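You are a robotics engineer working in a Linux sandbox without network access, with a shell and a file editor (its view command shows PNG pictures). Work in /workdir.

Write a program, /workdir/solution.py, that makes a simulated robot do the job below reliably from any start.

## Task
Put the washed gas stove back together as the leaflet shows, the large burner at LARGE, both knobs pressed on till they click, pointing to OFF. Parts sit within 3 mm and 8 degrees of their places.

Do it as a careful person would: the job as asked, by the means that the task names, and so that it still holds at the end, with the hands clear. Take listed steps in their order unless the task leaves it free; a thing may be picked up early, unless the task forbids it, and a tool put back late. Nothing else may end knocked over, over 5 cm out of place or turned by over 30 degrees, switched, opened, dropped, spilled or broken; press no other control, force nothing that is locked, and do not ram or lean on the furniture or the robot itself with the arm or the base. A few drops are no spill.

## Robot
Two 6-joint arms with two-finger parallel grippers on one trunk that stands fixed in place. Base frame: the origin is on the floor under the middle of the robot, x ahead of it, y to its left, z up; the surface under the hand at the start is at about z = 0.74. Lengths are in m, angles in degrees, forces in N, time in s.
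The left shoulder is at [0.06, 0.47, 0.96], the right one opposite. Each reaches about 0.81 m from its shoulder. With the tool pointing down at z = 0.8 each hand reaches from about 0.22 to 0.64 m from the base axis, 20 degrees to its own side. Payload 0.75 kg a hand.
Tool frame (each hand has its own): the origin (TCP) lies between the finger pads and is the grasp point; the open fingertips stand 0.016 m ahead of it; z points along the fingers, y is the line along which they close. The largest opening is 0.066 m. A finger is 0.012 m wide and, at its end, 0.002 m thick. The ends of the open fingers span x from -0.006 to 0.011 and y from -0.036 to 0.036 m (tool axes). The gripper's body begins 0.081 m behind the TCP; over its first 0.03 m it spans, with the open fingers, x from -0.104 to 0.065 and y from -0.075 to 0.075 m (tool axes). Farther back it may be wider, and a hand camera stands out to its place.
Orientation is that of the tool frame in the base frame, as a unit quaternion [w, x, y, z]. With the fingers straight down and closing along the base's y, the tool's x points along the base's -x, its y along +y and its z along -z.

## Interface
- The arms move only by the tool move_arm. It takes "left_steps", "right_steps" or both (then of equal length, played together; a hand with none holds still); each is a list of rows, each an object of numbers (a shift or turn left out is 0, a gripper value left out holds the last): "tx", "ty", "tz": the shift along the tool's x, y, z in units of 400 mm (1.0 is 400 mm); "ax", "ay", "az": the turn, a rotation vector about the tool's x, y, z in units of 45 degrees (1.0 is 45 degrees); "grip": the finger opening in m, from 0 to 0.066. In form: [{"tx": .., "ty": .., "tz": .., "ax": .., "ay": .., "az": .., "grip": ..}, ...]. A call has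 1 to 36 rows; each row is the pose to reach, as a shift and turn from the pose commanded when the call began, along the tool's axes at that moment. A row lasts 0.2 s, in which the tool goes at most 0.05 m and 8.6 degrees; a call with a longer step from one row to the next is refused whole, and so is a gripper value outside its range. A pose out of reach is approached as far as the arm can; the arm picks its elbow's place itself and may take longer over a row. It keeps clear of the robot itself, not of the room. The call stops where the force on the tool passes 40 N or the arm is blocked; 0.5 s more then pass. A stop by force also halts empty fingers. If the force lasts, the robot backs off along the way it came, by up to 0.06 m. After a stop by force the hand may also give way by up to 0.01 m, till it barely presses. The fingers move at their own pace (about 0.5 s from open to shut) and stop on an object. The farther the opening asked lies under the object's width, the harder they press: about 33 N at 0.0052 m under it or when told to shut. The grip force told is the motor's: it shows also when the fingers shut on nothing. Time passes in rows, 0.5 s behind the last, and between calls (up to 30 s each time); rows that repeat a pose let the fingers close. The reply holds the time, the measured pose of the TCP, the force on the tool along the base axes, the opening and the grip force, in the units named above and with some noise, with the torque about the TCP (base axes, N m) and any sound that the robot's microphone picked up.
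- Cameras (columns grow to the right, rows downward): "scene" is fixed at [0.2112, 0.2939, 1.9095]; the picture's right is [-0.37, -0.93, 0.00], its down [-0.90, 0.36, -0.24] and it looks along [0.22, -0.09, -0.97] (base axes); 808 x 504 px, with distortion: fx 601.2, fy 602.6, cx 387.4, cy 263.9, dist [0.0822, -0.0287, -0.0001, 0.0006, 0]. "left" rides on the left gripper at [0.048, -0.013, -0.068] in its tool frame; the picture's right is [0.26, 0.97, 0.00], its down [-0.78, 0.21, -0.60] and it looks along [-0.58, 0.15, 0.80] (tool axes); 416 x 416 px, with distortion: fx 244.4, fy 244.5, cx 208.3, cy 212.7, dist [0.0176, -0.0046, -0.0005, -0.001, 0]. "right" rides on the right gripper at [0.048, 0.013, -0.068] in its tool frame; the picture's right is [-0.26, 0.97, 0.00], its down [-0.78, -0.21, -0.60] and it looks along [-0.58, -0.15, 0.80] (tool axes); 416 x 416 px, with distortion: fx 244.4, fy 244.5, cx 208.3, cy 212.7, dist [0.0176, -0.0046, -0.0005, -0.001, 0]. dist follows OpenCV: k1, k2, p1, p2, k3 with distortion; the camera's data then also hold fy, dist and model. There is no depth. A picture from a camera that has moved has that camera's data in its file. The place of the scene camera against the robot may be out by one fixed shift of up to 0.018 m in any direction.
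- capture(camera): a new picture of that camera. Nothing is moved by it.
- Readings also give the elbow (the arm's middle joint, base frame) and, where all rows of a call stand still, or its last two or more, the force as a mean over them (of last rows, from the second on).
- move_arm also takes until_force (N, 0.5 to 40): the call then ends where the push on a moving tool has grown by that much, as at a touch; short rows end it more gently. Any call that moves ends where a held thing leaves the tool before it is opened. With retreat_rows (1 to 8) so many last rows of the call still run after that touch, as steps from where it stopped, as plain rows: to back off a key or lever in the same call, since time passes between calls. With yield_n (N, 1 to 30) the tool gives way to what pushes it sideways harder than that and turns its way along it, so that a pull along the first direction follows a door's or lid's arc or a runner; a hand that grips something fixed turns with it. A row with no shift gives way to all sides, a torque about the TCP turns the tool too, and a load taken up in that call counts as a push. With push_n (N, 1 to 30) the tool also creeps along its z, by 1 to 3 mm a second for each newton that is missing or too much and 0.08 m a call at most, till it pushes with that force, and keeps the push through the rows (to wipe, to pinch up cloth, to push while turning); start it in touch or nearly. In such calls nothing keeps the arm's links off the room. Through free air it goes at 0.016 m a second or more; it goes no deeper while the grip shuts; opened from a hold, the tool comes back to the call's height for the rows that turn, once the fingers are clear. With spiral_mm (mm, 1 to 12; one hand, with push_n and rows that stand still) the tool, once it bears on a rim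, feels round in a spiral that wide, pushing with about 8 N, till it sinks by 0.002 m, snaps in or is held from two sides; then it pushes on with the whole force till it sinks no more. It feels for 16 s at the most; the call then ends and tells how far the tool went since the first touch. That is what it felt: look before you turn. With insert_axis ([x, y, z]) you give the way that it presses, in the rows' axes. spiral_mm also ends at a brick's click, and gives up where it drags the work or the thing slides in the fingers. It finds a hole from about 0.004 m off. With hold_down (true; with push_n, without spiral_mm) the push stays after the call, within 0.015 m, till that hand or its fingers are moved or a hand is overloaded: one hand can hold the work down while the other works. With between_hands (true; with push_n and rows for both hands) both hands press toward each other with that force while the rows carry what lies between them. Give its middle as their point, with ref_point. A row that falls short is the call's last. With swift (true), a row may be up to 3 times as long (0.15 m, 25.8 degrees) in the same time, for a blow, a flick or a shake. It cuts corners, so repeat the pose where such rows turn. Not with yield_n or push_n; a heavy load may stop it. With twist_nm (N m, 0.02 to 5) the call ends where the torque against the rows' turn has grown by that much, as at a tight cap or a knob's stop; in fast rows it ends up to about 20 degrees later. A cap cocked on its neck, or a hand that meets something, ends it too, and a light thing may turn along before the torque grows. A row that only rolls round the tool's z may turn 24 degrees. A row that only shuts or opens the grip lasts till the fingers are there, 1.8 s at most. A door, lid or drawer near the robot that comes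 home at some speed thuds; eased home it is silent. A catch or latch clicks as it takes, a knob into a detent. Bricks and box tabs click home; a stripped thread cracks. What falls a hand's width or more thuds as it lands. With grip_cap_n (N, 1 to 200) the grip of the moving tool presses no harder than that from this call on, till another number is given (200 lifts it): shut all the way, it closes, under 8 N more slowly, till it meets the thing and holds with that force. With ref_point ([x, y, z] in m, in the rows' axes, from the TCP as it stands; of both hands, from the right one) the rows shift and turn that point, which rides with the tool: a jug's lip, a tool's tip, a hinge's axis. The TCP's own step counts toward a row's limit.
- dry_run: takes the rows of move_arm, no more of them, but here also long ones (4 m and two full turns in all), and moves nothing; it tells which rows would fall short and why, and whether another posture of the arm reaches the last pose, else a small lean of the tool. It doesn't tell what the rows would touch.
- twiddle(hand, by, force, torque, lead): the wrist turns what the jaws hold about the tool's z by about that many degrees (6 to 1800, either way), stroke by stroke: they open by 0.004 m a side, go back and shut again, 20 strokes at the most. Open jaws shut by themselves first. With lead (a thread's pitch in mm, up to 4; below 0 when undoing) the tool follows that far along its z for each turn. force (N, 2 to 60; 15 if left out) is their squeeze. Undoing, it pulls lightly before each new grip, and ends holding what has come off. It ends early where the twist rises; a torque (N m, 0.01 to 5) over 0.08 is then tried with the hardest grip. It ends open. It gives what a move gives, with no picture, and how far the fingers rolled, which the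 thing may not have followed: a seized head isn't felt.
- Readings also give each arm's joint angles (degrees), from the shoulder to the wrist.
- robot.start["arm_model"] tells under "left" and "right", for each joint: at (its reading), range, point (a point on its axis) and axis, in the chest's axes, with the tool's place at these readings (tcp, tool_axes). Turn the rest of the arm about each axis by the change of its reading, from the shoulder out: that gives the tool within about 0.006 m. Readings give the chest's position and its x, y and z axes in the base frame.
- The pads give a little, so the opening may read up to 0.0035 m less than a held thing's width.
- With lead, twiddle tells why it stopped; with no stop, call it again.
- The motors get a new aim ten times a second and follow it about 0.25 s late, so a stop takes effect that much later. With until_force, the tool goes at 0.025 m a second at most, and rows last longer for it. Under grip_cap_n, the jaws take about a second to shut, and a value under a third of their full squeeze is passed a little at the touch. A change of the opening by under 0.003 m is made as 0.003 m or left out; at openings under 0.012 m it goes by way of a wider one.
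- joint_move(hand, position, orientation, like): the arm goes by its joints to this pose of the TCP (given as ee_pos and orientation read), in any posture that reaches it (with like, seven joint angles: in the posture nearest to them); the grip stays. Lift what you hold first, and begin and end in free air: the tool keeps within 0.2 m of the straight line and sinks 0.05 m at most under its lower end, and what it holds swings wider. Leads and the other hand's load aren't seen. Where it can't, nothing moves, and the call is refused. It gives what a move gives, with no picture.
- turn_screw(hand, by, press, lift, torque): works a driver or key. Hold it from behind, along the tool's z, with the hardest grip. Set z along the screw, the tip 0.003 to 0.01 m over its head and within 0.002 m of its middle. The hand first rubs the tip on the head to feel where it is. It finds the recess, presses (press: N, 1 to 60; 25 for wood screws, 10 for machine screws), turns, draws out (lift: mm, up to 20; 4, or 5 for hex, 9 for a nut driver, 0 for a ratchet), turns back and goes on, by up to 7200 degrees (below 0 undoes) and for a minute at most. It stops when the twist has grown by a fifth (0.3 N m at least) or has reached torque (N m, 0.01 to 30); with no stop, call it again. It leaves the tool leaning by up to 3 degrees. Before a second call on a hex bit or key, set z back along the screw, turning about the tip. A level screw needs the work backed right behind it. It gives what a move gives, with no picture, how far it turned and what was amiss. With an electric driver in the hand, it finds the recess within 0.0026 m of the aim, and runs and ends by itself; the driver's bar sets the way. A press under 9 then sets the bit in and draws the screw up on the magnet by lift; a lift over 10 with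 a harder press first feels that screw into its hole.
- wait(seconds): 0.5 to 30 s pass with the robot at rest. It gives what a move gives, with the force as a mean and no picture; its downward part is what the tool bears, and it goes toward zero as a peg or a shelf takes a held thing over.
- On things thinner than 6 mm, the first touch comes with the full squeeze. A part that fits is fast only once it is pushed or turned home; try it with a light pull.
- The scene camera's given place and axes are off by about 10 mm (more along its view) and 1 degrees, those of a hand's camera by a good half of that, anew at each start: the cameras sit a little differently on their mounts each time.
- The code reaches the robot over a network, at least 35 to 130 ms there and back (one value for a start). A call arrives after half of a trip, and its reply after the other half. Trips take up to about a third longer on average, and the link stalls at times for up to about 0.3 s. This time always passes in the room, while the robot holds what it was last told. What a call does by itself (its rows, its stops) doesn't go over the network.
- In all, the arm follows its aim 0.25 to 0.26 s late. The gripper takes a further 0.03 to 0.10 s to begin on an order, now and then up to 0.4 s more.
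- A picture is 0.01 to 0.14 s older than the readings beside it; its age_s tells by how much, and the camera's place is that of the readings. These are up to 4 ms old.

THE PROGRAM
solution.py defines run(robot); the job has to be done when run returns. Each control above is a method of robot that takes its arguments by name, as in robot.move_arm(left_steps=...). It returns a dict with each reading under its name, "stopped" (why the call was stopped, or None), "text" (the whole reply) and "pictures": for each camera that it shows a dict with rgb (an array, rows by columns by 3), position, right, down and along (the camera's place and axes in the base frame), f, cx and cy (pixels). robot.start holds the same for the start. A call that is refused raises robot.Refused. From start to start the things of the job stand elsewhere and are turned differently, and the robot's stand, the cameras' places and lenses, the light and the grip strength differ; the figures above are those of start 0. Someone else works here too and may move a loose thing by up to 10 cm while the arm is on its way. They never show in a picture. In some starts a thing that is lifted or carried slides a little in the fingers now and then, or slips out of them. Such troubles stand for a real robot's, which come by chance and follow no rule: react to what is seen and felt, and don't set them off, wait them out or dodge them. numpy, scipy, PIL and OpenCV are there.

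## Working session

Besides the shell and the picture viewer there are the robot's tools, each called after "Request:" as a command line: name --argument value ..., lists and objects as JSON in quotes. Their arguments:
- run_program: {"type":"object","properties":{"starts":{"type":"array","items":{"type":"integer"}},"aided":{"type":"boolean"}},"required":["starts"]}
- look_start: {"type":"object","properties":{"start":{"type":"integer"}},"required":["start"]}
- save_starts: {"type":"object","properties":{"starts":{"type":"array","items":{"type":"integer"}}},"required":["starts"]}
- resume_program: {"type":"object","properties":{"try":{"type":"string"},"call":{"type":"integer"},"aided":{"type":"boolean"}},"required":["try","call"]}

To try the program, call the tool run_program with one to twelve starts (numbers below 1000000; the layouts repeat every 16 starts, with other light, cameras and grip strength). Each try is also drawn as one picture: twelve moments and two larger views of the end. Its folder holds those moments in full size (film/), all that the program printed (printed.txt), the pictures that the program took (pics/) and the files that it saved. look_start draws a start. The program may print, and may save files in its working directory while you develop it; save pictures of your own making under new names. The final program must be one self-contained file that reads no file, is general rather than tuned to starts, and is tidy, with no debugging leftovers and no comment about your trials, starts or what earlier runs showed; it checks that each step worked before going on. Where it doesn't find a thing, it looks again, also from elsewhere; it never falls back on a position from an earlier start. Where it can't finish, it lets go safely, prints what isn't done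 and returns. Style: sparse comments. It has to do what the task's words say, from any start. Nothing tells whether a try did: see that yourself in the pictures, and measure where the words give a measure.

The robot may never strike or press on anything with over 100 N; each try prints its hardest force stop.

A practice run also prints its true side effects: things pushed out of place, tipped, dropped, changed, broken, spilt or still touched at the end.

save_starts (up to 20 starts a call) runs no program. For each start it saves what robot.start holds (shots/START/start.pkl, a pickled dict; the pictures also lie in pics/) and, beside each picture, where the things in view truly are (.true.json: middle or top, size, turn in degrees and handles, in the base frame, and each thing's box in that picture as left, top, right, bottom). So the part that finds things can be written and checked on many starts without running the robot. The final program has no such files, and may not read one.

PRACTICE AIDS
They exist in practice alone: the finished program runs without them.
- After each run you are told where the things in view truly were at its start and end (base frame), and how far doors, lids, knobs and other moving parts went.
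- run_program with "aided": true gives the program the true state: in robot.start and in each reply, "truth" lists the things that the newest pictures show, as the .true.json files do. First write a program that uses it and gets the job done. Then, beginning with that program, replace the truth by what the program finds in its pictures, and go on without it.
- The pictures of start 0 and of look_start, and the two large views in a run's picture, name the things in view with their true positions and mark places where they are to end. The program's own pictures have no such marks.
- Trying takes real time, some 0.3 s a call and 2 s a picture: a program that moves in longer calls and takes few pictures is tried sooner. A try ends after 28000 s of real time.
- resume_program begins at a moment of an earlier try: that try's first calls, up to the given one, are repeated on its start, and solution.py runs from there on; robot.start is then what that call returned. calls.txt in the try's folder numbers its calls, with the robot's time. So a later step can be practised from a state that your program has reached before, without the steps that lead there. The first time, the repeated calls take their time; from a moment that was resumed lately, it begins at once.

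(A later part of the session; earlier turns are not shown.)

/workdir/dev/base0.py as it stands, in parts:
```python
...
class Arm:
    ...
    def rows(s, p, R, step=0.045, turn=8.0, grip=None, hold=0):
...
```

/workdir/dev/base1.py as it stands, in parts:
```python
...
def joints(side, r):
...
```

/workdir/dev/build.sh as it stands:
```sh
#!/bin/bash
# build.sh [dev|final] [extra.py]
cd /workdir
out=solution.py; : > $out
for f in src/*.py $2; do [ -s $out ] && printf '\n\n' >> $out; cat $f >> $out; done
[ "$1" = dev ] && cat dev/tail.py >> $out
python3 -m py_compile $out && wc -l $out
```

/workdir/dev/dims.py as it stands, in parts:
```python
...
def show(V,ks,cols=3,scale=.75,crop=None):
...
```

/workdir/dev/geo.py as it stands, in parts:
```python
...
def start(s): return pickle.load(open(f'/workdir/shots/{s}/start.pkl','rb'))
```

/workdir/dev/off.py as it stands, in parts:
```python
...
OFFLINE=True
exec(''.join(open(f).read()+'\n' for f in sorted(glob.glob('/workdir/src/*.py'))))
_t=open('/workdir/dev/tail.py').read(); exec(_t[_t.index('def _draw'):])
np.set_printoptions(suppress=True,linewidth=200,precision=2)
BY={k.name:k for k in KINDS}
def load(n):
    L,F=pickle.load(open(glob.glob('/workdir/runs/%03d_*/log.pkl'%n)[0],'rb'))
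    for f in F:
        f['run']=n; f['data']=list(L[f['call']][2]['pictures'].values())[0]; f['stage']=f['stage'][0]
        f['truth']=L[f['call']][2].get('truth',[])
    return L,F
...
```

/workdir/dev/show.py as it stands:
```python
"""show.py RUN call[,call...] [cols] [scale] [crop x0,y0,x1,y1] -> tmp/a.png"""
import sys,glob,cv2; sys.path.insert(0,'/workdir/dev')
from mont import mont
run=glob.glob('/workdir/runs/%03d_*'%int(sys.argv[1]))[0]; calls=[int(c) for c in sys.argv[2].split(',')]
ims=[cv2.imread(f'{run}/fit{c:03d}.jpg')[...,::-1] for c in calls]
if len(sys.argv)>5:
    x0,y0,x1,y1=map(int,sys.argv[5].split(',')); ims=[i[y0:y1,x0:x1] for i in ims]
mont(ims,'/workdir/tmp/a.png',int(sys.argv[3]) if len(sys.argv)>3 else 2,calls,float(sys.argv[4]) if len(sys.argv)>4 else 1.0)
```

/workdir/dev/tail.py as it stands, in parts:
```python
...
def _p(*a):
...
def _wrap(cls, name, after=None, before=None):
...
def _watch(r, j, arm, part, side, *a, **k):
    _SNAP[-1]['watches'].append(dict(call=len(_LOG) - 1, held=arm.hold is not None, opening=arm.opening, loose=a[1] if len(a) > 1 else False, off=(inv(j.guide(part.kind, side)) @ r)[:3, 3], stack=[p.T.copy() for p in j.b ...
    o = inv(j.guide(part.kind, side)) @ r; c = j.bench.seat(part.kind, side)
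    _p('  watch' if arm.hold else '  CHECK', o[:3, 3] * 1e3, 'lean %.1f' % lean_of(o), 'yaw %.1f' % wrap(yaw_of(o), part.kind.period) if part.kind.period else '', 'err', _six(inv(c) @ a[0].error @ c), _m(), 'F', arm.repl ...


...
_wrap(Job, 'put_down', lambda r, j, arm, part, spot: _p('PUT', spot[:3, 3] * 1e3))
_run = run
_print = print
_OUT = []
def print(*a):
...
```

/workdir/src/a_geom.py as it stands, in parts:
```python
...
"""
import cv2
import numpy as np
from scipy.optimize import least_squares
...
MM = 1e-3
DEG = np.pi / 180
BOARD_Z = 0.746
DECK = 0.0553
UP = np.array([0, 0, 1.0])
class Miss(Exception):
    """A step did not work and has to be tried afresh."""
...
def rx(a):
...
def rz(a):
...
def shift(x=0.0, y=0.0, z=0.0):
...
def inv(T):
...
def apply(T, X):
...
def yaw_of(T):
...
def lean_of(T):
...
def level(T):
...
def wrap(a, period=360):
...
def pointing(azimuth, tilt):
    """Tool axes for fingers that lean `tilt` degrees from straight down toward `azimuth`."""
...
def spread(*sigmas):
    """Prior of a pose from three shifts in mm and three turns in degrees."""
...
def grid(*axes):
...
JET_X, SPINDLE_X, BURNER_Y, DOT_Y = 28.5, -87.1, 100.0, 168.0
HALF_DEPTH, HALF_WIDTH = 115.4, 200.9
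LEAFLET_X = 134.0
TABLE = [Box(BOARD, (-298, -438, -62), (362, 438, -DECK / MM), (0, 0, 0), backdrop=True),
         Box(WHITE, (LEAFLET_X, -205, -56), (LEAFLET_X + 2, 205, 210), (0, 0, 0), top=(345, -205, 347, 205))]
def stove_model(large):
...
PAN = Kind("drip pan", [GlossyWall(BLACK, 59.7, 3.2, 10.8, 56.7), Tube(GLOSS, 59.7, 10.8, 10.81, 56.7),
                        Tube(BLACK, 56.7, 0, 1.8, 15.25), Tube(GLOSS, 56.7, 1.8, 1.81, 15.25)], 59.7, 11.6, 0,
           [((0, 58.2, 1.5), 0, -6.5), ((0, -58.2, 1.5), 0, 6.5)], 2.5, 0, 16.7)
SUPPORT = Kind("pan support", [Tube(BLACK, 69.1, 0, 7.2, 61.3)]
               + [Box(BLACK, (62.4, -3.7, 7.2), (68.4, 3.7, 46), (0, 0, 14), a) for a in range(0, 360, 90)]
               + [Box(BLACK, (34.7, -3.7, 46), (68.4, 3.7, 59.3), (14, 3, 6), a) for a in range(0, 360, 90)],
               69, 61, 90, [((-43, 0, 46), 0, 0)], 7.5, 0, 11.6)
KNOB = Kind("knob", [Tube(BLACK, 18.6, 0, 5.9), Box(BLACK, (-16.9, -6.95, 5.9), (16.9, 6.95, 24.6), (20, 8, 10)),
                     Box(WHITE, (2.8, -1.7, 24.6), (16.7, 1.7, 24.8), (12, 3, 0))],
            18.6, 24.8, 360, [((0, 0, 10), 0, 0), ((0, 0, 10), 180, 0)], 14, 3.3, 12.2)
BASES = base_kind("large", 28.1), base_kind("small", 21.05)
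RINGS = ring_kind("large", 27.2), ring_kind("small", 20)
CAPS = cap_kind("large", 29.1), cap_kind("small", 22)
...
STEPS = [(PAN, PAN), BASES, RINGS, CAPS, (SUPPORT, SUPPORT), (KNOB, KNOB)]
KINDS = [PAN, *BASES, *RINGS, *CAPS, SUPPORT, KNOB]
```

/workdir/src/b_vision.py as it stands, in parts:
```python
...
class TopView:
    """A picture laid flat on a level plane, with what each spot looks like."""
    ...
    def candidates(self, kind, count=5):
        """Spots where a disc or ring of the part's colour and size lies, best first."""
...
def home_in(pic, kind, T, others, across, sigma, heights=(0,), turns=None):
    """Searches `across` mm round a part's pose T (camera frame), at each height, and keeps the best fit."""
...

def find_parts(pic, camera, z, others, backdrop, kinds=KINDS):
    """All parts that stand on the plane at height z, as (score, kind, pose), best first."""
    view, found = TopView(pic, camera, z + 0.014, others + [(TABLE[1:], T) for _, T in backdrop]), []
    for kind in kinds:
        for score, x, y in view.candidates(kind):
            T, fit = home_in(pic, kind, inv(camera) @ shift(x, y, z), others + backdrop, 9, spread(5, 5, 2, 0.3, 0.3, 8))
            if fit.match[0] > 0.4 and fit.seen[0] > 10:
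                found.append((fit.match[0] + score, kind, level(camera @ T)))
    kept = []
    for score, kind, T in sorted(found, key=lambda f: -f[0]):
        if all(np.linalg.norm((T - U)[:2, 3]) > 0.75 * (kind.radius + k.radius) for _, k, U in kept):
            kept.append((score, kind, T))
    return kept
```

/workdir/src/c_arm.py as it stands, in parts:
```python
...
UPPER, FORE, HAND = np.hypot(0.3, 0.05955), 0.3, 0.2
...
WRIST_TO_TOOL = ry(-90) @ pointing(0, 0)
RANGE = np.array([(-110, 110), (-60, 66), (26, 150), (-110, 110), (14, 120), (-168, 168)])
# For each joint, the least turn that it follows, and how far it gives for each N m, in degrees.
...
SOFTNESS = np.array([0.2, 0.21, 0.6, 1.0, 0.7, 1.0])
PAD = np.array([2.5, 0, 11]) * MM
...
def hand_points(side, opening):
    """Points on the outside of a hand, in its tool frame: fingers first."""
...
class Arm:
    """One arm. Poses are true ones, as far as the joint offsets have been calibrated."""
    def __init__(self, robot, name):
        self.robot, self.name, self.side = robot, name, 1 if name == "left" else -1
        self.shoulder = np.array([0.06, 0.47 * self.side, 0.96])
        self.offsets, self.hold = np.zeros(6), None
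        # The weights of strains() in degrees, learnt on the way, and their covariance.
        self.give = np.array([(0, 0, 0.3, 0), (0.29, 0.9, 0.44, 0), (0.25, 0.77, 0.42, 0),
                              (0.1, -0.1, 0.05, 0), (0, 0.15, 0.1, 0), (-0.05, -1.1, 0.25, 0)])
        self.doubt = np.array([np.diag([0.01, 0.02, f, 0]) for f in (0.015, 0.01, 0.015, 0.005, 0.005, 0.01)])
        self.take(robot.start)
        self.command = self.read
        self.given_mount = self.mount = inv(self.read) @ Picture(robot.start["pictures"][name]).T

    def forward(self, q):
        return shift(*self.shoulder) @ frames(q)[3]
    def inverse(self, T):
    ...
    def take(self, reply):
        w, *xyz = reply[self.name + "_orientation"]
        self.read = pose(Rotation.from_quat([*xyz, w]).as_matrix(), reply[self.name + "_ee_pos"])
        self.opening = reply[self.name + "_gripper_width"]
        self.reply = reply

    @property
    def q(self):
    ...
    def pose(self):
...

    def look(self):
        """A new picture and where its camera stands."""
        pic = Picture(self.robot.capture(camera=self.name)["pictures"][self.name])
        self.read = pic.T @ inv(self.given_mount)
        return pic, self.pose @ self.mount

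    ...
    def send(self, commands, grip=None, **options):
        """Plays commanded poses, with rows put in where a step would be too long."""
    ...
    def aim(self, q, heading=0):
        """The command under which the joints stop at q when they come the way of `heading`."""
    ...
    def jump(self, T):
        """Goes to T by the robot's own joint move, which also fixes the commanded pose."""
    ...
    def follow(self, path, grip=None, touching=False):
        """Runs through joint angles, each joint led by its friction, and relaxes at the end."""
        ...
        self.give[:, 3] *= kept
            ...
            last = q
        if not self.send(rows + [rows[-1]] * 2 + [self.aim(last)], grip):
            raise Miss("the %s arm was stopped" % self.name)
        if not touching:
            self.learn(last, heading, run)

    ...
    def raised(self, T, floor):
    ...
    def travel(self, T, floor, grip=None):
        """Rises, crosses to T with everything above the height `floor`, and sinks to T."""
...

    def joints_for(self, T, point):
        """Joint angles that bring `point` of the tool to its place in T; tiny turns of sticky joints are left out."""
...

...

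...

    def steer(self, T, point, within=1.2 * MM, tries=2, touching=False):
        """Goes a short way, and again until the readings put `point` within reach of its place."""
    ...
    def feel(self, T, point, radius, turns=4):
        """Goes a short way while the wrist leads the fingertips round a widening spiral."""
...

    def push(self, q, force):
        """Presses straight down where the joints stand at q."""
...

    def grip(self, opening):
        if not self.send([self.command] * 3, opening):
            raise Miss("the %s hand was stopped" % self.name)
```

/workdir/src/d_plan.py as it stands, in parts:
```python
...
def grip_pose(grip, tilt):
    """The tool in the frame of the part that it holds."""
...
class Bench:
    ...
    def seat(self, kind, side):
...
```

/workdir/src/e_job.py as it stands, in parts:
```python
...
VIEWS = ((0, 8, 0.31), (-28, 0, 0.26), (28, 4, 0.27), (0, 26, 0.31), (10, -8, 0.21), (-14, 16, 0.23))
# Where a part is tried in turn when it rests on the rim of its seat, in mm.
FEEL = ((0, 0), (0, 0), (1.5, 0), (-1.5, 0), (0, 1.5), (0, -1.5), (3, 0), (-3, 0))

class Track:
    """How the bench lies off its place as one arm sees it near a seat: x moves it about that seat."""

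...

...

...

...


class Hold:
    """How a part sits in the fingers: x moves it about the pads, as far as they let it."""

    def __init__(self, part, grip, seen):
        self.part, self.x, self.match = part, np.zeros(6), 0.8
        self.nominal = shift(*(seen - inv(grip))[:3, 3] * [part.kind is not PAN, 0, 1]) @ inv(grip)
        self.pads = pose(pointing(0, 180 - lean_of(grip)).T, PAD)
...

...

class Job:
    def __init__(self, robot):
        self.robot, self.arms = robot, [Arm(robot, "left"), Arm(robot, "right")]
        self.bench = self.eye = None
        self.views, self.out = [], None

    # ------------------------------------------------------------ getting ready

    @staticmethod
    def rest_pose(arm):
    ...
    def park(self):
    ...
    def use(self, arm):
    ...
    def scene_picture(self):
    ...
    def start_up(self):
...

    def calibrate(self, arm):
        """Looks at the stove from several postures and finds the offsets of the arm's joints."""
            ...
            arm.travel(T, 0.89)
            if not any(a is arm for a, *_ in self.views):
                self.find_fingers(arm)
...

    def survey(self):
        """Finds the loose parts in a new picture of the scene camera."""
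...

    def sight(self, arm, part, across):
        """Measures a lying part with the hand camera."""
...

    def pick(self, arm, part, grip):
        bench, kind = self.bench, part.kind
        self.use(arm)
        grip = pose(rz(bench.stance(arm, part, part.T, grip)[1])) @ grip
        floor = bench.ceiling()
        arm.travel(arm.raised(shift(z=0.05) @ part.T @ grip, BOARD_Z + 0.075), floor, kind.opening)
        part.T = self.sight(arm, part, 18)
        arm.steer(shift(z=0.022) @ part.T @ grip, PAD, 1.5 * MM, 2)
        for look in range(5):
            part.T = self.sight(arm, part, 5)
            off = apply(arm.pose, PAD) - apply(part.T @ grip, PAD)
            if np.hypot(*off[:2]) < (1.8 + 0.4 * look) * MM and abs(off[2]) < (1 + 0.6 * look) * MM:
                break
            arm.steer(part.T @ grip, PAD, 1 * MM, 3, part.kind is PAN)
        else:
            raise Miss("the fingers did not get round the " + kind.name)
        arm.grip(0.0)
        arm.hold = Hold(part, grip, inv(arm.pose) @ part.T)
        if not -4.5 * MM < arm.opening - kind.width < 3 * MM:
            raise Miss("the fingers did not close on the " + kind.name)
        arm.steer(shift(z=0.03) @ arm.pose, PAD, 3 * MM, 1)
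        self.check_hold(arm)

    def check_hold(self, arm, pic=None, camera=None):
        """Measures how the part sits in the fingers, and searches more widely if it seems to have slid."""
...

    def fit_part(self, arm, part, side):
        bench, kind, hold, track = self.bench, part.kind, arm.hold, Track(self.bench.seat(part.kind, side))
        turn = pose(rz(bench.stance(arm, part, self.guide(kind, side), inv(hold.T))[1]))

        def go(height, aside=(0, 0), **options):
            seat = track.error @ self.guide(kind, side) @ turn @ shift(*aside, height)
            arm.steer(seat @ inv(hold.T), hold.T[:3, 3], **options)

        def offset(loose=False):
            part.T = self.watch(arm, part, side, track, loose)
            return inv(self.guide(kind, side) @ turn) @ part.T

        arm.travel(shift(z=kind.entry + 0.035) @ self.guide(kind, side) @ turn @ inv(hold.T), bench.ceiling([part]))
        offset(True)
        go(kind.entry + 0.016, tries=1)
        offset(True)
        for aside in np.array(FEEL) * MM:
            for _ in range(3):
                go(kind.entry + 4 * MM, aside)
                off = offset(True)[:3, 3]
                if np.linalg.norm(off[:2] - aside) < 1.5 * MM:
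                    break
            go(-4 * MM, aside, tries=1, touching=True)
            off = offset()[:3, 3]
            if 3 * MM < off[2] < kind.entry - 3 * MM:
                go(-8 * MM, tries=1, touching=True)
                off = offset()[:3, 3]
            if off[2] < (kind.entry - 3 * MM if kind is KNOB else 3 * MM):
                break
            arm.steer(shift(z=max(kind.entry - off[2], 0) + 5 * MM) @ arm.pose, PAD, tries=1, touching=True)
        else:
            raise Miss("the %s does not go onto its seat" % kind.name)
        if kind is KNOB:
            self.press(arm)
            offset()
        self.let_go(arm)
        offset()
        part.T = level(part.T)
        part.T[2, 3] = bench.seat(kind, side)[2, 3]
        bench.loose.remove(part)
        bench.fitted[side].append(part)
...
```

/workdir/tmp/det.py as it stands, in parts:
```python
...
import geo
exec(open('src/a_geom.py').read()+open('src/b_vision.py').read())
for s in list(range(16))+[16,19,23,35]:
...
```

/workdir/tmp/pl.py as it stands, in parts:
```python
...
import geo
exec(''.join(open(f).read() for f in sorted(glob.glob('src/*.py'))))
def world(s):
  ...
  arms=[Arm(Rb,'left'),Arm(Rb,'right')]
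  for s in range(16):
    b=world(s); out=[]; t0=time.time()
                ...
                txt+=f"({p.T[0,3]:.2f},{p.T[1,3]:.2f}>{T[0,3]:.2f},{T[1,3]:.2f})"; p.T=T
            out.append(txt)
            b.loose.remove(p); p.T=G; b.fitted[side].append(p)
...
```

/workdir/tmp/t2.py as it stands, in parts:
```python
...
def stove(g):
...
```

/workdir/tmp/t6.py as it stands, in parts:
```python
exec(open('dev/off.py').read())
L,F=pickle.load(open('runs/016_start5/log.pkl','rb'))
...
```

View /workdir/tmp/a.png

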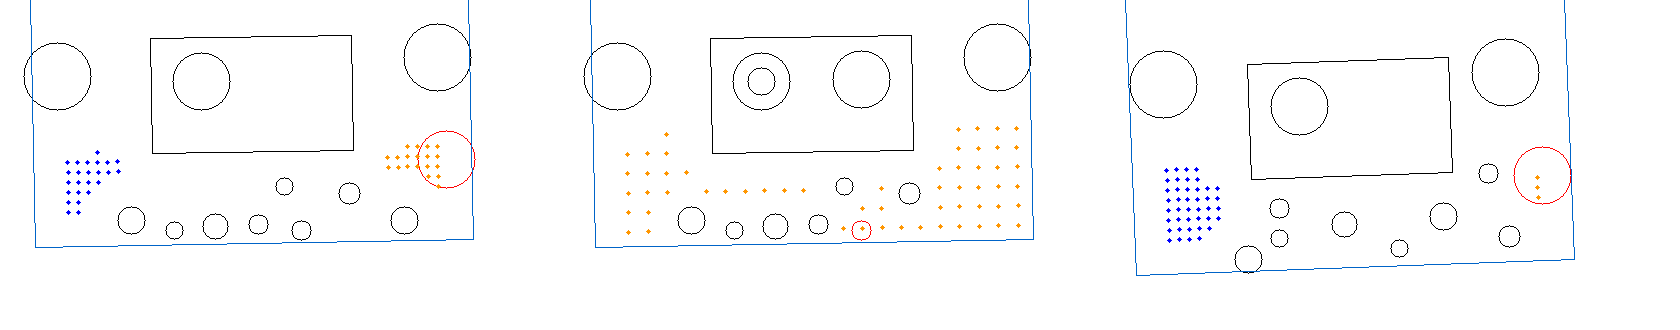

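```bash
cd /workdir; cat > tmp/l3b.py <<'EOF'
import sys,pickle; sys.path.insert(0,'tmp'); sys.path.insert(0,'dev')
from pl import *
np.set_printoptions(suppress=True,linewidth=200,precision=1)
class Rb: start=geo.start(0)
arm=Arm(Rb,'left'); b=world(3)
for k in (PAN,BASES[1],RINGS[1],CAPS[1]):
    G=b.seat(k,-1); print(k.name)
    for tilt in (45,50,52,54,57,60):
        best=None
        for g in k.grips:
            for turn in np.arange(0,360,2):
                tool=G@pose(rz(turn))@grip_pose(g,tilt); q=arm.inverse(tool)
                if abs(q[3])<100 and (best is None or q[1]<best[1]): best=q
        print('  ',tilt,best)
EOF
python3 tmp/l3b.py; grep -h " view" runs/01[568]*/trace.txt | awk '{k=$1} {print}' | cut -c1-50 | awk 'NR%6==0'
```

```text
drip pan
   45 [-33.8  67.4  33.8 -24.3  37.9  43.7]
   50 [-33.8  64.4  42.4  32.5  28.4 -50.4]
   52 [-34.   63.7  45.  -35.8  24.6  52.7]
   54 [-33.8  63.1  47.4 -42.9  22.2  59.7]
   57 [-34.   62.6  50.3  55.2  19.3 -71.8]
   60 [-33.8  62.4  52.8 -69.3  16.2  84.9]
small burner base
   45 [-34.   77.   11.4   1.   46.5  -1.4]
   50 [-34.   70.3  27.6   1.5  32.1  -1.9]
   52 [-34.   68.1  33.    1.8  26.9  -2.2]
   54 [-34.   66.7  37.1   2.2  22.2  -2.6]
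   57 [-34.   65.2  41.9   3.2  15.9  -3.6]
   60 [-34.1  64.3  45.6   5.2  10.1  -5.6]
small flame ring
   45 [-34.   75.8  11.4   0.9  47.8  -1.3]
   50 [-34.   69.1  27.3   1.4  33.6  -1.8]
   52 [-34.   66.9  32.9   1.7  28.2  -2.1]
   54 [-34.   65.4  37.1   2.1  23.5  -2.5]
   57 [-34.   63.8  42.    3.   17.2  -3.4]
   60 [-34.1  62.8  45.9   4.7  11.3  -5.1]
small burner cap
   45 [-34.   75.   11.4   0.9  48.6  -1.3]
   50 [-34.   68.5  26.9   1.4  34.6  -1.8]
   52 [-34.   66.2  32.7   1.7  29.1  -2.1]
   54 [-34.   64.6  37.    2.   24.4  -2.4]
   57 [-34.   63.   42.    2.8  18.   -3.3]
   60 [-34.1  62.   46.    4.4  12.1  -4.8]
 18  view [-0.9  0.3 -0.5  0.4  0.9  1.2] m 0.87/2
 32  view [-1.7  0.   0.1  3.8  1.9 -4.4] m 0.81/2
 18  view [-0.7 -0.1  0.4  0.5  0.   1.3] m 0.90/2
 32  view [-1.6 -0.2  0.6  3.8  1.5 -4.3] m 0.85/2
 20  view [ 2.3 -0.2  0.4 -4.4 -0.5  0.2] m 0.87/2
 35  view [ 0.8  0.   0.3 -2.8 -1.1 -0.1] m 0.84/2
 19  view [ 0.5 -0.   0.1 -1.2  2.5  0.3] m 0.86/2
 34  view [ 0.2  0.1  0.2 -0.   0.4 -1.2] m 0.87/2
```

```bash
cd /workdir; cp -r src tmp/src_old; python3 - <<'EOF'
s=open('src/a_geom.py').read()
s=s.replace("14, 3.3, 12.2)","14, 2.2, 13.3)")
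s=s.replace("import cv2\n","from collections import namedtuple\n\nimport cv2\n")
open('src/a_geom.py','w').write(s)

s=open('src/b_vision.py').read()
old=s[s.index("def find_parts"):]
new='''def find_parts(pic, camera, others, backdrop, kinds):
    """What looks like parts that stand on the board, as (score, kind, pose)."""
    view, found = TopView(pic, camera, BOARD_Z + 0.014, others + [(TABLE[1:], backdrop[1])]), []
    for kind in kinds:
        for score, x, y in view.candidates(kind):
            T, fit = home_in(pic, kind, inv(camera) @ shift(x, y, BOARD_Z), others + [backdrop], 9,
                             spread(5, 5, 2, 0.3, 0.3, 8))
            if fit.match[0] > 0.25 and fit.seen[0] > 10 and fit.match[0] + score > 0.9:
                found.append((fit.match[0] + score, kind, level(camera @ T)))
    return found


def distinct(found):
    """Keeps the best of finds that overlap, best first."""
    kept = []
    for score, kind, T in sorted(found, key=lambda f: -f[0]):
        if all(np.linalg.norm((T - U)[:2, 3]) > 0.75 * (kind.radius + k.radius) for _, k, U in kept):
            kept.append((score, kind, T))
    return kept
'''
s=s.replace(old,new)
open('src/b_vision.py','w').write(s)

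s=open('src/c_arm.py').read()
s=s.replace("(-60, 66), (26, 150)","(-60, 68.5), (24, 150)")
old=s[s.index("    def push(self"):s.index("    def grip(self")]
new='''    def push(self, force):
        """Loads the joints where they stand, so that the pads press with about this force."""
        q = self.q
        tip = apply(self.forward(q), PAD)
        torque = np.array([apply(self.forward(q + 0.01 * e), PAD) - tip for e in np.eye(6)]) @ force / (0.01 * DEG)
        self.send([self.aim(q + SOFTNESS * torque, np.clip(torque, -1, 1))] * 3)

    def relax(self):
        self.follow([self.q], touching=True)

'''
s=s.replace(old,new)
s=s.replace('''        if not self.send([self.command] * 3, opening):
            raise Miss("the %s hand was stopped" % self.name)''','''        self.send([self.command] * 3, opening)
''')
s=s.replace('''                self.command = self.read
                return False
        return True
''','''                self.command = self.read
                raise Miss("the %s arm was stopped: %s" % (self.name, self.reply["stopped"] or "out of reach"))
''')
s=s.replace('''        if not self.send(rows + [rows[-1]] * 2 + [self.aim(last)], grip):
            raise Miss("the %s arm was stopped" % self.name)
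''','''        self.send(rows + [rows[-1]] * 2 + [self.aim(last)], grip)
''')
s=s.replace('''        self.reply = reply
''','''        self.force = np.array(reply[self.name + "_contact_force"])
        self.clicked |= any(sound in str(reply.get("heard")) for sound in ("snap", "click"))
        self.reply = reply
''')
s=s.replace("self.offsets, self.hold = np.zeros(6), None","self.offsets, self.hold, self.clicked = np.zeros(6), None, False")
s=s.replace('''    def joints_for(self''','''    def rise(self, height):
        self.steer(shift(z=height) @ self.pose, PAD, tries=1, touching=True)

    def joints_for(self''')
open('src/c_arm.py','w').write(s)
EOF
cat > src/d_plan.py <<'EOF'
# ---------------------------------------------------------------- the bench and the ways across it

TILTS = (0, 10, 18, 24, 30, 35, 40, 45, 50, 54, 57)
Leg = namedtuple("Leg", "cost part arm grip end")
NO_WAY = Leg(np.inf, None, None, None, None)


class Part:
    def __init__(self, kind, T):
        self.kind, self.T = kind, T

    @property
    def on_stove(self):
        return self.T[2, 3] > BOARD_Z + DECK / 2


def grip_pose(grip, tilt):
    """The tool in the frame of the part that it holds."""
    tips, azimuth, lean = grip
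    R = rx(lean) @ pointing(azimuth, tilt)
    return pose(R, tips + UP * (5 * np.cos(tilt * DEG) + 7 * np.sin(tilt * DEG)) * MM - R @ PAD)


def cheapest(*legs):
    return min(legs, key=lambda leg: leg.cost)


class Bench:
    """Where the stove, the loose parts and the parts fitted on each side are."""

    def __init__(self, stove, large):
        self.stove, self.large, self.body = stove, large, stove_model(large)
        self.loose, self.fitted = [], {1: [], -1: []}

    def parts(self, skip=()):
        return [p for p in self.loose + self.fitted[1] + self.fitted[-1] if p not in skip]

    def lacking(self, kind):
        return sum(step.count(kind) for step in STEPS) - sum(p.kind is kind for p in self.parts())

    def scenery(self, view, skip=()):
        things = [(self.body, self.stove), (TABLE, self.stove)] + [(p.kind.body, p.T) for p in self.parts(skip)]
        return [(body, view @ T) for body, T in things]

    def seat(self, kind, side):
        x = SPINDLE_X if kind is KNOB else JET_X
        return self.stove @ pose(rz(45 if kind is SUPPORT else 0), (x * MM, side * BURNER_Y * MM, kind.seat))

    def guide(self, kind, side):
        """The seat of a part, centred on the fitted part that guides it."""
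        seat = self.seat(kind, side)
        for p in self.fitted[side]:
            if kind in RINGS and p.kind in BASES or kind in CAPS and p.kind in RINGS or (kind, p.kind) == (SUPPORT, PAN):
                seat[:2, 3] = p.T[:2, 3]
        return seat

    def sits(self, part, side, within):
        kind, off = part.kind, inv(self.seat(part.kind, side)) @ part.T
        turned = abs(wrap(yaw_of(off), kind.period)) if kind.period else 0
        return np.linalg.norm(off[:2, 3]) < within and abs(off[2, 3]) < 2.6 * MM and max(lean_of(off), turned) < 5

    def ceiling(self, skip=()):
        """A height at which a hand clears everything on the bench."""
        return max([self.stove[2, 3] + 0.017] + [p.T[2, 3] + p.kind.height for p in self.parts(skip)]) + 0.022

    def room(self, X, skip=(), deck=True):
        """How near the points X come to anything but the board."""
        S = apply(inv(self.stove), X) / MM
        gaps = [np.maximum(X[:, 0] - 0.19, X[:, 2] - 0.84),
                np.maximum(0.78 * (LEAFLET_X - S[:, 0]) + 0.62 * (S[:, 2] + DECK / MM), np.abs(S[:, 1]) - 215) * MM]
        if deck:
            gaps.append((np.abs(S) - [HALF_DEPTH + 8, HALF_WIDTH, 0] + np.minimum(S, 0) * [0, 0, 2]).max(1) * MM)
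        for x, radius in ((JET_X, 14), (SPINDLE_X, 11)):
            gaps.append(np.maximum(np.hypot(S[:, 0] - x, np.abs(S[:, 1]) - BURNER_Y) - radius, S[:, 2] - 17) * MM)
        for p in self.parts(skip):
            d = X - p.T[:3, 3]
            gaps.append(np.maximum(np.hypot(d[:, 0], d[:, 1]) - p.kind.radius, d[:, 2] - p.kind.height))
        return min(g.min() for g in gaps)

    def stance(self, arm, part, T, grip):
        """The best of the equal ways to hold a part at T by `grip`: (cost, turn about its axis)."""
        kind = part.kind
        points, best = hand_points(arm.side, kind.opening), (np.inf, 0)
        skip = [part] + [p for p in self.parts() if np.linalg.norm((p.T - T)[:2, 3]) < 0.012]
        on_stove = T[2, 3] > BOARD_Z + DECK / 2
        headroom = apply(T @ grip, points[24:])[:, 2].min() - BOARD_Z - DECK * on_stove
        lift = shift(z=max(0.03, self.ceiling([part]) - T[2, 3]))
        for turn in np.arange(0, 360, kind.period or 10):
            tool = T @ pose(rz(turn)) @ grip
            slack = arm.slack(tool)
            if slack > 0:
                slack = min(slack, arm.slack(lift @ tool))
            if slack > 0:
                room = min(headroom, self.room(apply(tool, points[24 * on_stove:]), skip, not on_stove))
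                if room > 3 * MM:
                    q = arm.inverse(tool)
                    cost = 12 / (slack + 3) + 0.01 / min(room, 0.03) + (q[3] / 90) ** 2 + (q[5] / 200) ** 2
                    best = min(best, (cost, turn))
        return best

    def holds(self, arms, part, T, tilts):
        """All ways to hold a part at T, best first."""
        legs = [Leg(self.stance(arm, part, T, grip)[0] + ((tilt - 18) / 25) ** 2, part, arm, grip, T)
                for arm in arms for tilt in tilts for grip in (grip_pose(g, tilt) for g in part.kind.grips)]
        return sorted((leg for leg in legs if leg.cost < np.inf), key=lambda leg: leg.cost)

    def extend(self, holds, T):
        """The best of some holds if the part is to be held at T as well."""
        best = NO_WAY
        for leg in holds:
            if leg.cost < best.cost:
                best = cheapest(best, leg._replace(cost=leg.cost + self.stance(leg.arm, leg.part, T, leg.grip)[0]))
        return best

    def free_spots(self, part):
        """Poses in which a part can be put down on the board, each with a cost for being hemmed in."""
        r, period = part.kind.radius, part.kind.period
        step = 0.04 if part.kind is SUPPORT else max(0.015, 0.06 - r)
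        for x, y in grid(np.arange(-0.29 + r, 0.1, step), np.arange(-0.43 + r, 0.43 - r, step)):
            T = self.stove @ shift(x, y, -DECK)
            gap = self.room(T[None, :3, 3], [part]) - r
            if gap > 0.008 and x < -HALF_DEPTH * MM or gap > 0.04:
                for turn in np.arange(0, period or 1, 30):
                    yield 0.015 / min(gap, 0.03), T @ pose(rz(turn))

    def plan(self, arms, part, goal):
        """The next leg of a part: to its goal, or to a place where it can be taken in a better way."""
        last = self.holds(arms, part, goal, TILTS[2:])
        best = self.extend(last, part.T)
        if best.cost > 6 and last:
            first = self.holds(arms, part, part.T, TILTS)
            for cost, T in self.free_spots(part):
                cost += self.extend(last[:4], T).cost
                if cost + 1 < best.cost:
                    leg = self.extend(first, T)
                    best = cheapest(best, leg._replace(cost=cost + leg.cost, end=T))
        return best

    def make_room(self, arms, part, goal):
        """A leg that takes another part out of the way of one that has none."""
        best = NO_WAY
        for other in [p for p in self.loose if p is not part]:
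            self.loose.remove(other)
            then = self.plan(arms, part, goal)
            self.loose.append(other)
            if then.cost < best.cost:
                first = self.holds(arms, other, other.T, TILTS)
                for cost, T in self.free_spots(other):
                    if min(np.linalg.norm((T - U)[:2, 3]) for U in (then.end, part.T, other.T)) > 0.15:
                        leg = self.extend(first[:6], T)
                        best = cheapest(best, leg._replace(cost=then.cost + cost + leg.cost, end=T))
        return best
EOF
python3 - <<'EOF'
s=open('/workdir/tmp/pl.py').read()
i=s.index("            txt=''"); j=s.index("            out.append(txt)")
s=s[:i]+'''            txt=''
            for n in range(4):
                leg=b.plan(arms,p,G)
                if leg.arm is None: leg=b.make_room(arms,p,G); txt+='ROOM[%s]'%(leg.part and leg.part.kind.name)
                if leg.arm is None: txt+='FAIL'; break
                T=leg.end; txt+=f"{leg.arm.name[0]}{180-lean_of(leg.grip):.0f}:{leg.cost:.1f}"
                if T is G: break
                q=leg.part; txt+=f"({q.T[0,3]:.2f},{q.T[1,3]:.2f}>{T[0,3]:.2f},{T[1,3]:.2f})"; q.T=T
'''+s[j:]
s=s.replace("for s in range(16):","for s in map(int,sys.argv[1:]) if sys.argv[1:] else range(16):")
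s=s.replace("''.join(open(f).read() for","''.join(open(f).read()+'\\n' for")
open('/workdir/tmp/pl.py','w').write(s)
EOF
python3 tmp/pl.py 3 13 2 10
```

```text
 3 [0.66 0.15] l19:2.0 ROOM[small burner cap]l24:11.7(0.46,-0.05>0.58,0.42)r19:8.7(0.53,-0.24>0.45,-0.05)l45:6.5 l45:4.4 l54:7.2 l24:2.4 l54:7.0 l24:2.5 l54:6.7 l24:1.8 r35:7.1(0.73,-0.22>0.45,-0.18)l45:3.7 l18:3.5 l35:3.5 96s
13 [0.61 0.19] l19:1.7 ROOM[large burner base]l18:6.8(0.42,0.00>0.53,0.58)r12:4.5(0.50,-0.20>0.41,-0.02)l25:2.3 l18:1.7 l35:3.8 l18:1.8 r18:5.1(0.50,-0.09>0.43,-0.03)l35:2.9 l18:2.2 l35:2.9 l18:1.6 r57:7.4 l18:3.0 l18:2.4 132s
 2 [0.58 0.15] l19:1.7 r12:6.0(0.41,-0.22>0.43,-0.13)l36:3.3 l24:1.9 l35:2.9 l18:1.9 l30:3.0 l18:2.3 l35:2.8 l18:1.7 r18:4.2(0.64,-0.25>0.36,-0.13)l30:2.0 l18:2.0 l18:2.6 7s
10 [0.65 0.18] l19:1.9 r12:5.6(0.48,-0.14>0.42,-0.12)l36:3.5 l24:2.1 l45:4.3 l18:2.2 l45:4.2 l24:2.2 l45:4.3 l24:1.9 r45:8.2(0.72,-0.16>0.43,-0.14)l35:2.7 l18:2.7 l24:2.3 10s
```

```bash
cd /workdir; python3 - <<'EOF'
s=open('src/d_plan.py').read()
i=s.index("    def make_room")
s=s[:i]+'''    def make_room(self, arms, part, goal):
        """A leg that clears a place between the arms for a part that has to change hands."""
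        best = NO_WAY
        for other in sorted(self.loose, key=lambda p: abs(p.T[1, 3] + 0.03)):
            if other is part or best.arm:
                continue
            self.loose.remove(other)
            then = self.plan(arms, part, goal)
            self.loose.append(other)
            first = self.holds(arms, other, other.T, TILTS)[:6] if then.arm else []
            for cost, T in self.free_spots(other) if first else ():
                if min(np.linalg.norm((T - U)[:2, 3]) for U in (then.end, part.T, other.T)) > 0.15:
                    leg = self.extend(first, T)
                    best = cheapest(best, leg._replace(cost=cost + leg.cost, end=T))
        return best
'''
s=s.replace('''        kind = part.kind
        points, best = hand_points(arm.side, kind.opening), (np.inf, 0)
''','''        kind, wrist, best = part.kind, apply(grip, [0, 0, -HAND]), (np.inf, 0)
        if np.linalg.norm(T[:2, 3] - arm.shoulder[:2]) - np.linalg.norm(wrist[:2]) > UPPER + FORE + 0.02:
            return best
        points = hand_points(arm.side, kind.opening)
''')
open('src/d_plan.py','w').write(s)

s=open('src/e_job.py').read()
head=s[:s.index("class Job:")]
head=head[:head.index("# Where a part is tried in turn")]+'''# Places on the board, in the stove's frame, that each hand looks at when a part is not found.
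LOOKOUTS = ((-0.2, 0.09), (-0.2, 0.33), (0.03, 0.33), (-0.22, 0.2))


'''+head[head.index("class Track:"):]
head=head.replace('''    def __init__(self, part, grip, seen):
        self.part, self.x, self.match = part, np.zeros(6), 0.8
''','''    def __init__(self, part, grip, tool):
        self.part, self.origin, self.x, self.match = part, tool, np.zeros(6), 0.8
        seen = inv(tool) @ part.T
''')
def piece(a,b): return s[s.index(a):s.index(b)]
body='''class Job:
    def __init__(self, robot):
        self.robot, self.arms = robot, [Arm(robot, "left"), Arm(robot, "right")]
        self.bench = self.eye = self.first_guess = self.out = None
        self.views = []

    # ------------------------------------------------------------ getting ready

'''+piece("    @staticmethod","    def calibrate(self")+'''    def look_at(self, arm, target, turn, tilt, distance, under=0):
        """Points the hand camera so that `target` lies `under` degrees below the middle of its picture."""
        way = (target - arm.shoulder)[:2]
        T = pose(pointing(np.arctan2(way[1], way[0]) / DEG + turn, tilt))
        T[:3, 3] = target - apply(T @ arm.mount, rx(-under)[:, 2] * distance)
        T[2, 3] = max(T[2, 3], 0.91, self.bench.ceiling() + 0.03)
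        for _ in range(30):
            if arm.slack(T) >= 8:
                self.use(arm)
                arm.travel(T, max(0.89, self.bench.ceiling()), 0.066)
                return True
            T[:2, 3] += (0.01 if arm.inverse(T)[2] > 90 else -0.01) * way / np.linalg.norm(way)
        return False

    def calibrate(self, arm):
        """Looks at the stove from several postures and finds the offsets of the arm's joints."""
        for view in VIEWS:
            if not self.look_at(arm, apply(self.bench.stove, [-0.03, 0.06 * arm.side, 0]), *view):
                continue
'''+piece("            if not any(a is arm","    def survey(self)")+'''    # ------------------------------------------------------------ finding the parts

    def lookouts(self):
        """Pictures of the board, each with its camera's pose and the fingers in it."""
        self.park()
        yield self.scene_picture(), self.eye, []
        for arm in self.arms:
            for x, y in LOOKOUTS:
                if self.look_at(arm, apply(self.bench.stove, [x, y * arm.side, -DECK]), 0, 0, 0.29, 20):
                    yield *arm.look(), [arm.fingers()]

    def survey(self):
        """Finds the loose parts on the board afresh, and goes on looking while one is in doubt."""
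        bench, found = self.bench, []
        bench.loose = [p for p in bench.loose if p.on_stove]
        wanted = {kind: bench.lacking(kind) for kind in KINDS if bench.lacking(kind)}
        for pic, camera, fingers in self.lookouts():
            stove, table, *rest = bench.scenery(inv(camera))
            found = distinct(found + find_parts(pic, camera, [stove] + rest + fingers, table, wanted))
            best = [f for kind, count in wanted.items() for f in [f for f in found if f[1] is kind][:count]]
            if sum(score > 1.25 for score, _, _ in best) == sum(wanted.values()):
                break
        bench.loose += [Part(kind, T) for _, kind, T in best]

    # ------------------------------------------------------------ taking a part

'''+piece("    def sight(self","    def pick(self")+'''    def pick(self, arm, part, grip):
        bench, kind = self.bench, part.kind
        self.use(arm)
        grip = pose(rz(bench.stance(arm, part, part.T, grip)[1])) @ grip
        arm.travel(arm.raised(shift(z=0.05) @ part.T @ grip, BOARD_Z + 0.075), bench.ceiling(), kind.opening)
        part.T = self.sight(arm, part, 18)
        arm.steer(shift(z=0.022) @ part.T @ grip, PAD, 1.5 * MM, 2)
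        for look in range(5):
            part.T = self.sight(arm, part, 5)
            off = apply(arm.pose, PAD) - apply(part.T @ grip, PAD)
            if np.hypot(*off[:2]) < (1.8 + 0.4 * look) * MM and abs(off[2]) < (1 + 0.6 * look) * MM:
                break
            arm.steer(part.T @ grip, PAD, 1 * MM, 3, part.kind is PAN)
        else:
            raise Miss("the fingers did not get round the " + kind.name)
        arm.grip(0.0)
        arm.hold = Hold(part, grip, arm.pose)
        if not arm.holding:
            raise Miss("the fingers did not close on the " + kind.name)
        arm.steer(shift(z=0.03) @ arm.pose, PAD, tries=1)
        self.check_hold(arm)

'''+piece("    def check_hold(self","    def guide(self")+'''    def fit_part(self, arm, part, side):
        """Steers the held part onto its seat and lets go. Tells whether it then sits there."""
        bench, kind, hold, track = self.bench, part.kind, arm.hold, Track(self.bench.seat(part.kind, side))
        seat = bench.seat(kind, side)
        turn = pose(rz(bench.stance(arm, part, seat, inv(hold.T))[1]))

        def aim(height, centred=False):
            over = seat if centred else bench.guide(kind, side)
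            return track.error @ over @ turn @ shift(z=height) @ inv(hold.T), hold.T[:3, 3]

        def felt_height():
            return (inv(track.error @ seat) @ arm.pose @ hold.T)[2, 3]

        def watch(free=False):
            part.T = self.watch(arm, part, side, track, free)
            return (inv(bench.guide(kind, side)) @ part.T)[:3, 3]

        arm.travel(aim(kind.entry + 0.035)[0], bench.ceiling([part]))
        watch(True)
        arm.steer(*aim(kind.entry + 0.016), tries=1)
        watch(True)
        for attempt in range(5):
            for _ in range(3):
                arm.steer(*aim(kind.entry + 3.5 * MM))
                if np.hypot(*watch(True)[:2]) < 1.5 * MM:
                    break
            inside = aim(max(kind.entry - 7 * MM, -3 * MM))
            if attempt or kind is KNOB:
                arm.feel(*inside, 2.5 * MM)
            else:
                arm.steer(*inside, tries=1, touching=True)
            for depth in (3 * MM, 6 * MM):
                if 0.5 * MM < felt_height() < kind.entry - 2 * MM:
                    arm.steer(*aim(-depth, kind is not KNOB), tries=1, touching=True)
            off = watch()
            if off[2] < (4 if kind is KNOB else 2.4) * MM and np.hypot(*off[:2]) < 4 * MM:
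                break
            arm.rise(max(kind.entry - off[2], 0) + 5 * MM)
        else:
            raise Miss("the %s does not go onto its seat" % kind.name)
        if kind is KNOB:
            self.press(arm)
        for _ in range(2):
            if kind is KNOB or bench.sits(part, side, 1.5 * MM):
                break
            arm.steer(*aim(3 * MM, True), within=0.8 * MM, touching=True)
            arm.steer(*aim(-3 * MM, True), tries=1, touching=True)
            watch()
        self.let_go(arm)
        watch()
        return bench.sits(part, side, 2.3 * MM)

    @staticmethod
    def press(arm):
        """Presses the knob ever harder, with no push sideways, till it clicks."""
        arm.clicked, force = False, np.zeros(3)
        for push in range(8, 34, 3):
            force[2] = -push
            arm.push(force)
            if arm.clicked or np.linalg.norm(arm.force) > 32:
                break
            force[:2] += 0.4 * arm.force[:2]
        arm.relax()
        if not arm.clicked:
            height = arm.pose[2, 3]
            arm.rise(6 * MM)
            if arm.pose[2, 3] > height + 3.5 * MM:
                raise Miss("the knob did not click")

    @staticmethod
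    def let_go(arm):
        arm.relax()
        opening, arm.hold = arm.hold.part.kind.opening, None
        arm.grip(opening)
        arm.rise(0.025)

    def put_down(self, arm, part, spot):
        spot = spot @ pose(rz(self.bench.stance(arm, part, spot, inv(arm.hold.T))[1]))
        arm.travel(shift(z=0.014) @ spot @ inv(arm.hold.T), self.bench.ceiling([part]))
        self.check_hold(arm)
        arm.steer(shift(z=-0.004) @ spot @ inv(arm.hold.T), arm.hold.T[:3, 3], tries=1, touching=True)
        part.T = spot
        self.let_go(arm)

    # ------------------------------------------------------------ the steps

    def clear_hand(self):
        """Lifts the working hand clear and takes what it still holds back to where it lay."""
        arm = self.out
        if not arm:
            return
        if not arm.holding:
            arm.hold = None
            arm.grip(min(0.066, arm.opening + 0.018))
        arm.rise(0.04)
        arm.jump(arm.raised(shift(z=0.01) @ arm.pose, self.bench.ceiling()))
        if arm.hold:
            part, origin = arm.hold.part, arm.hold.origin
            arm.travel(shift(z=0.02) @ origin, self.bench.ceiling([part]))
            arm.steer(origin, PAD, tries=1, touching=True)
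            part.T = level(origin @ arm.hold.nominal)
            self.let_go(arm)

    def next_leg(self, kind, side):
        bench, goal = self.bench, self.bench.seat(kind, side)
        parts = [p for p in bench.loose if p.kind is kind]
        if not parts:
            raise Miss("the %s was not found" % kind.name)
        part = max(parts, key=lambda p: (p.on_stove, p.T[1, 3] * side))
        part.T = level(part.T)
        leg = bench.plan(self.arms, part, goal)
        leg = leg if leg.arm else bench.make_room(self.arms, part, goal)
        if not leg.arm:
            raise Miss("the hands cannot get at the " + kind.name)
        return leg, leg.end is goal

    def do_step(self, kind, side):
        bench = self.bench
        for _ in range(8):
            try:
                (_, part, arm, grip, end), last = self.next_leg(kind, side)
                self.pick(arm, part, grip)
                if not last:
                    self.put_down(arm, part, end)
                elif self.fit_part(arm, part, side):
                    part.T = level(part.T)
                    part.T[2, 3] = end[2, 3]
                    bench.loose.remove(part)
                    bench.fitted[side].append(part)
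                    return
            except Miss as miss:
                print("Trying again:", miss)
                if self.out and self.out.hold and not self.out.holding: raise
                self.clear_hand()
                self.survey()
        raise Miss("the %s could not be fitted" % kind.name)


def run(robot):
    job = Job(robot)
    job.start_up()
    job.survey()
    for kinds in STEPS:
        for kind, side in zip(kinds, (job.bench.large, -job.bench.large)):
            try:
                job.do_step(kind, side)
            except Miss as miss:
                print(miss)
                job.clear_hand()
                job.park(); job.scene_picture()
                return
    job.park()
'''
open('src/e_job.py','w').write(head+body)
s=open('src/c_arm.py').read()
s=s.replace('''    def look(self):''','''    @property
    def holding(self):
        width = self.hold.part.kind.width if self.hold else np.inf
        return max(width - 4.5 * MM, 0.8 * MM) < self.opening < width + 3 * MM

    def look(self):''')
open('src/c_arm.py','w').write(s)
t=open('dev/tail.py').read()
t=t.replace("j.guide(","j.bench.guide(")
t=t.replace("o = inv(j.bench.guide(part.kind, side)) @ r; c =","o = inv(j.bench.seat(part.kind, side)) @ r; c =")
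t=t.replace("_run = run\n","_wrap(Arm, 'push', lambda r, a, f: _p('  push', f, a.force, a.clicked))\n_wrap(Arm, 'feel', lambda r, a, *x: _p('  feel', a.force))\n_run = run\n")
open('dev/tail.py','w').write(t)
o=open('dev/off.py').read()
o=o.replace("def load(n):\n    L,F=pickle.load(open(glob.glob('/workdir/runs/%03d_*/log.pkl'%n)[0],'rb'))","draw=_draw\ndef rundir(s): return sorted(glob.glob('/workdir/runs/*_start%s'%s))[-1] if '_' not in str(s) else glob.glob('/workdir/runs/%03d_start%s'%(int(s.split('_')[0]),s.split('_')[1]))[0]\ndef load(n):\n    L,F=pickle.load(open(rundir(n)+'/log.pkl','rb'))")
open('dev/off.py','w').write(o)
o=open('dev/show.py').read()
o=o.replace("run=glob.glob('/workdir/runs/%03d_*'%int(sys.argv[1]))[0];","run=sorted(glob.glob('/workdir/runs/*_start%s'%sys.argv[1]))[-1];")
open('dev/show.py','w').write(o)
EOF
sed -n '/^class Job/,/def look_at/p' src/e_job.py; dev/build.sh dev; time python3 tmp/pl.py 3 13
```

```text
class Job:
    def __init__(self, robot):
        self.robot, self.arms = robot, [Arm(robot, "left"), Arm(robot, "right")]
        self.bench = self.eye = self.first_guess = self.out = None
        self.views = []

    # ------------------------------------------------------------ getting ready

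    @staticmethod
    def rest_pose(arm):
        return pose(pointing(90 * arm.side, 0), arm.shoulder + [0, 0.28 * arm.side, 0.03])

    def park(self):
        if self.out:
            self.out.travel(self.rest_pose(self.out), self.bench.ceiling() + 0.02)
            self.out = None

    def use(self, arm):
        if self.out is not arm:
            self.park()
        self.out = arm

    def scene_picture(self):
        return Picture(self.robot.capture(camera="scene")["pictures"]["scene"])

    def find_fingers(self, arm):
        """Corrects the hand camera's place on the hand by the fingers that it sees."""
        pic = arm.look()[0]
        body, T = arm.fingers()
        steps = np.arange(-14, 14.1, 1.4) * MM
        T = T @ scan(pic, [(body, T)], 0, grid(steps, steps, steps), blur=2.5)
        T, fit = fit_body(pic, body, T, [], spread(10, 10, 10, 0.3, 0.3, 0.3), (10, 6, 4, 3))
        if fit.match[0] > 0.5:
            arm.mount = inv(T)

    def start_up(self):
        for arm in self.arms:
            arm.jump(shift(z=0.02) @ arm.pose)
            arm.travel(self.rest_pose(arm), 0.93, 0.066)
        pic = self.scene_picture()
        match, stove, large = find_stove(pic, pic.T, [])
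        if match < 0.3:
            raise Miss("the stove was not found")
        self.bench = Bench(level(stove), large)
        self.bench.stove[2, 3] = BOARD_Z + DECK
        self.first_guess = self.bench.stove.copy()
        for arm in self.arms:
            self.calibrate(arm)
        self.park()
        self.eye = self.bench.stove @ inv(stove) @ pic.T

    def look_at(self, arm, target, turn, tilt, distance, under=0):
1523 solution.py
 3 [0.66 0.15] l19:2.0 ROOM[small burner cap]l24:3.0(0.46,-0.05>0.58,0.42)r19:8.7(0.53,-0.24>0.45,-0.05)l45:6.5 l45:4.4 l54:7.2 l24:2.4 l54:7.0 l24:2.5 l54:6.7 l24:1.8 r35:7.1(0.73,-0.22>0.45,-0.18)l45:3.7 l18:3.5 l35:3.5 14s
13 [0.61 0.19] l19:1.7 ROOM[large burner base]l18:2.3(0.42,0.00>0.53,0.58)r12:4.5(0.50,-0.20>0.41,-0.02)l25:2.3 l18:1.7 l35:3.8 l18:1.8 r18:5.1(0.50,-0.09>0.43,-0.03)l35:2.9 l18:2.2 l35:2.9 l18:1.6 r57:7.4 l18:3.0 l18:2.4 19s
real	0m34.123s
user	0m34.184s
sys	0m0.108s
```

```bash
cd /workdir; python3 - <<'EOF'
s=open('src/e_job.py').read()
s=s.replace("                if self.out and self.out.hold and not self.out.holding: raise\n","                if 'not found' in str(miss): raise\n")
open('src/e_job.py','w').write(s)
EOF
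dev/build.sh dev
```

```text
1523 solution.py
```

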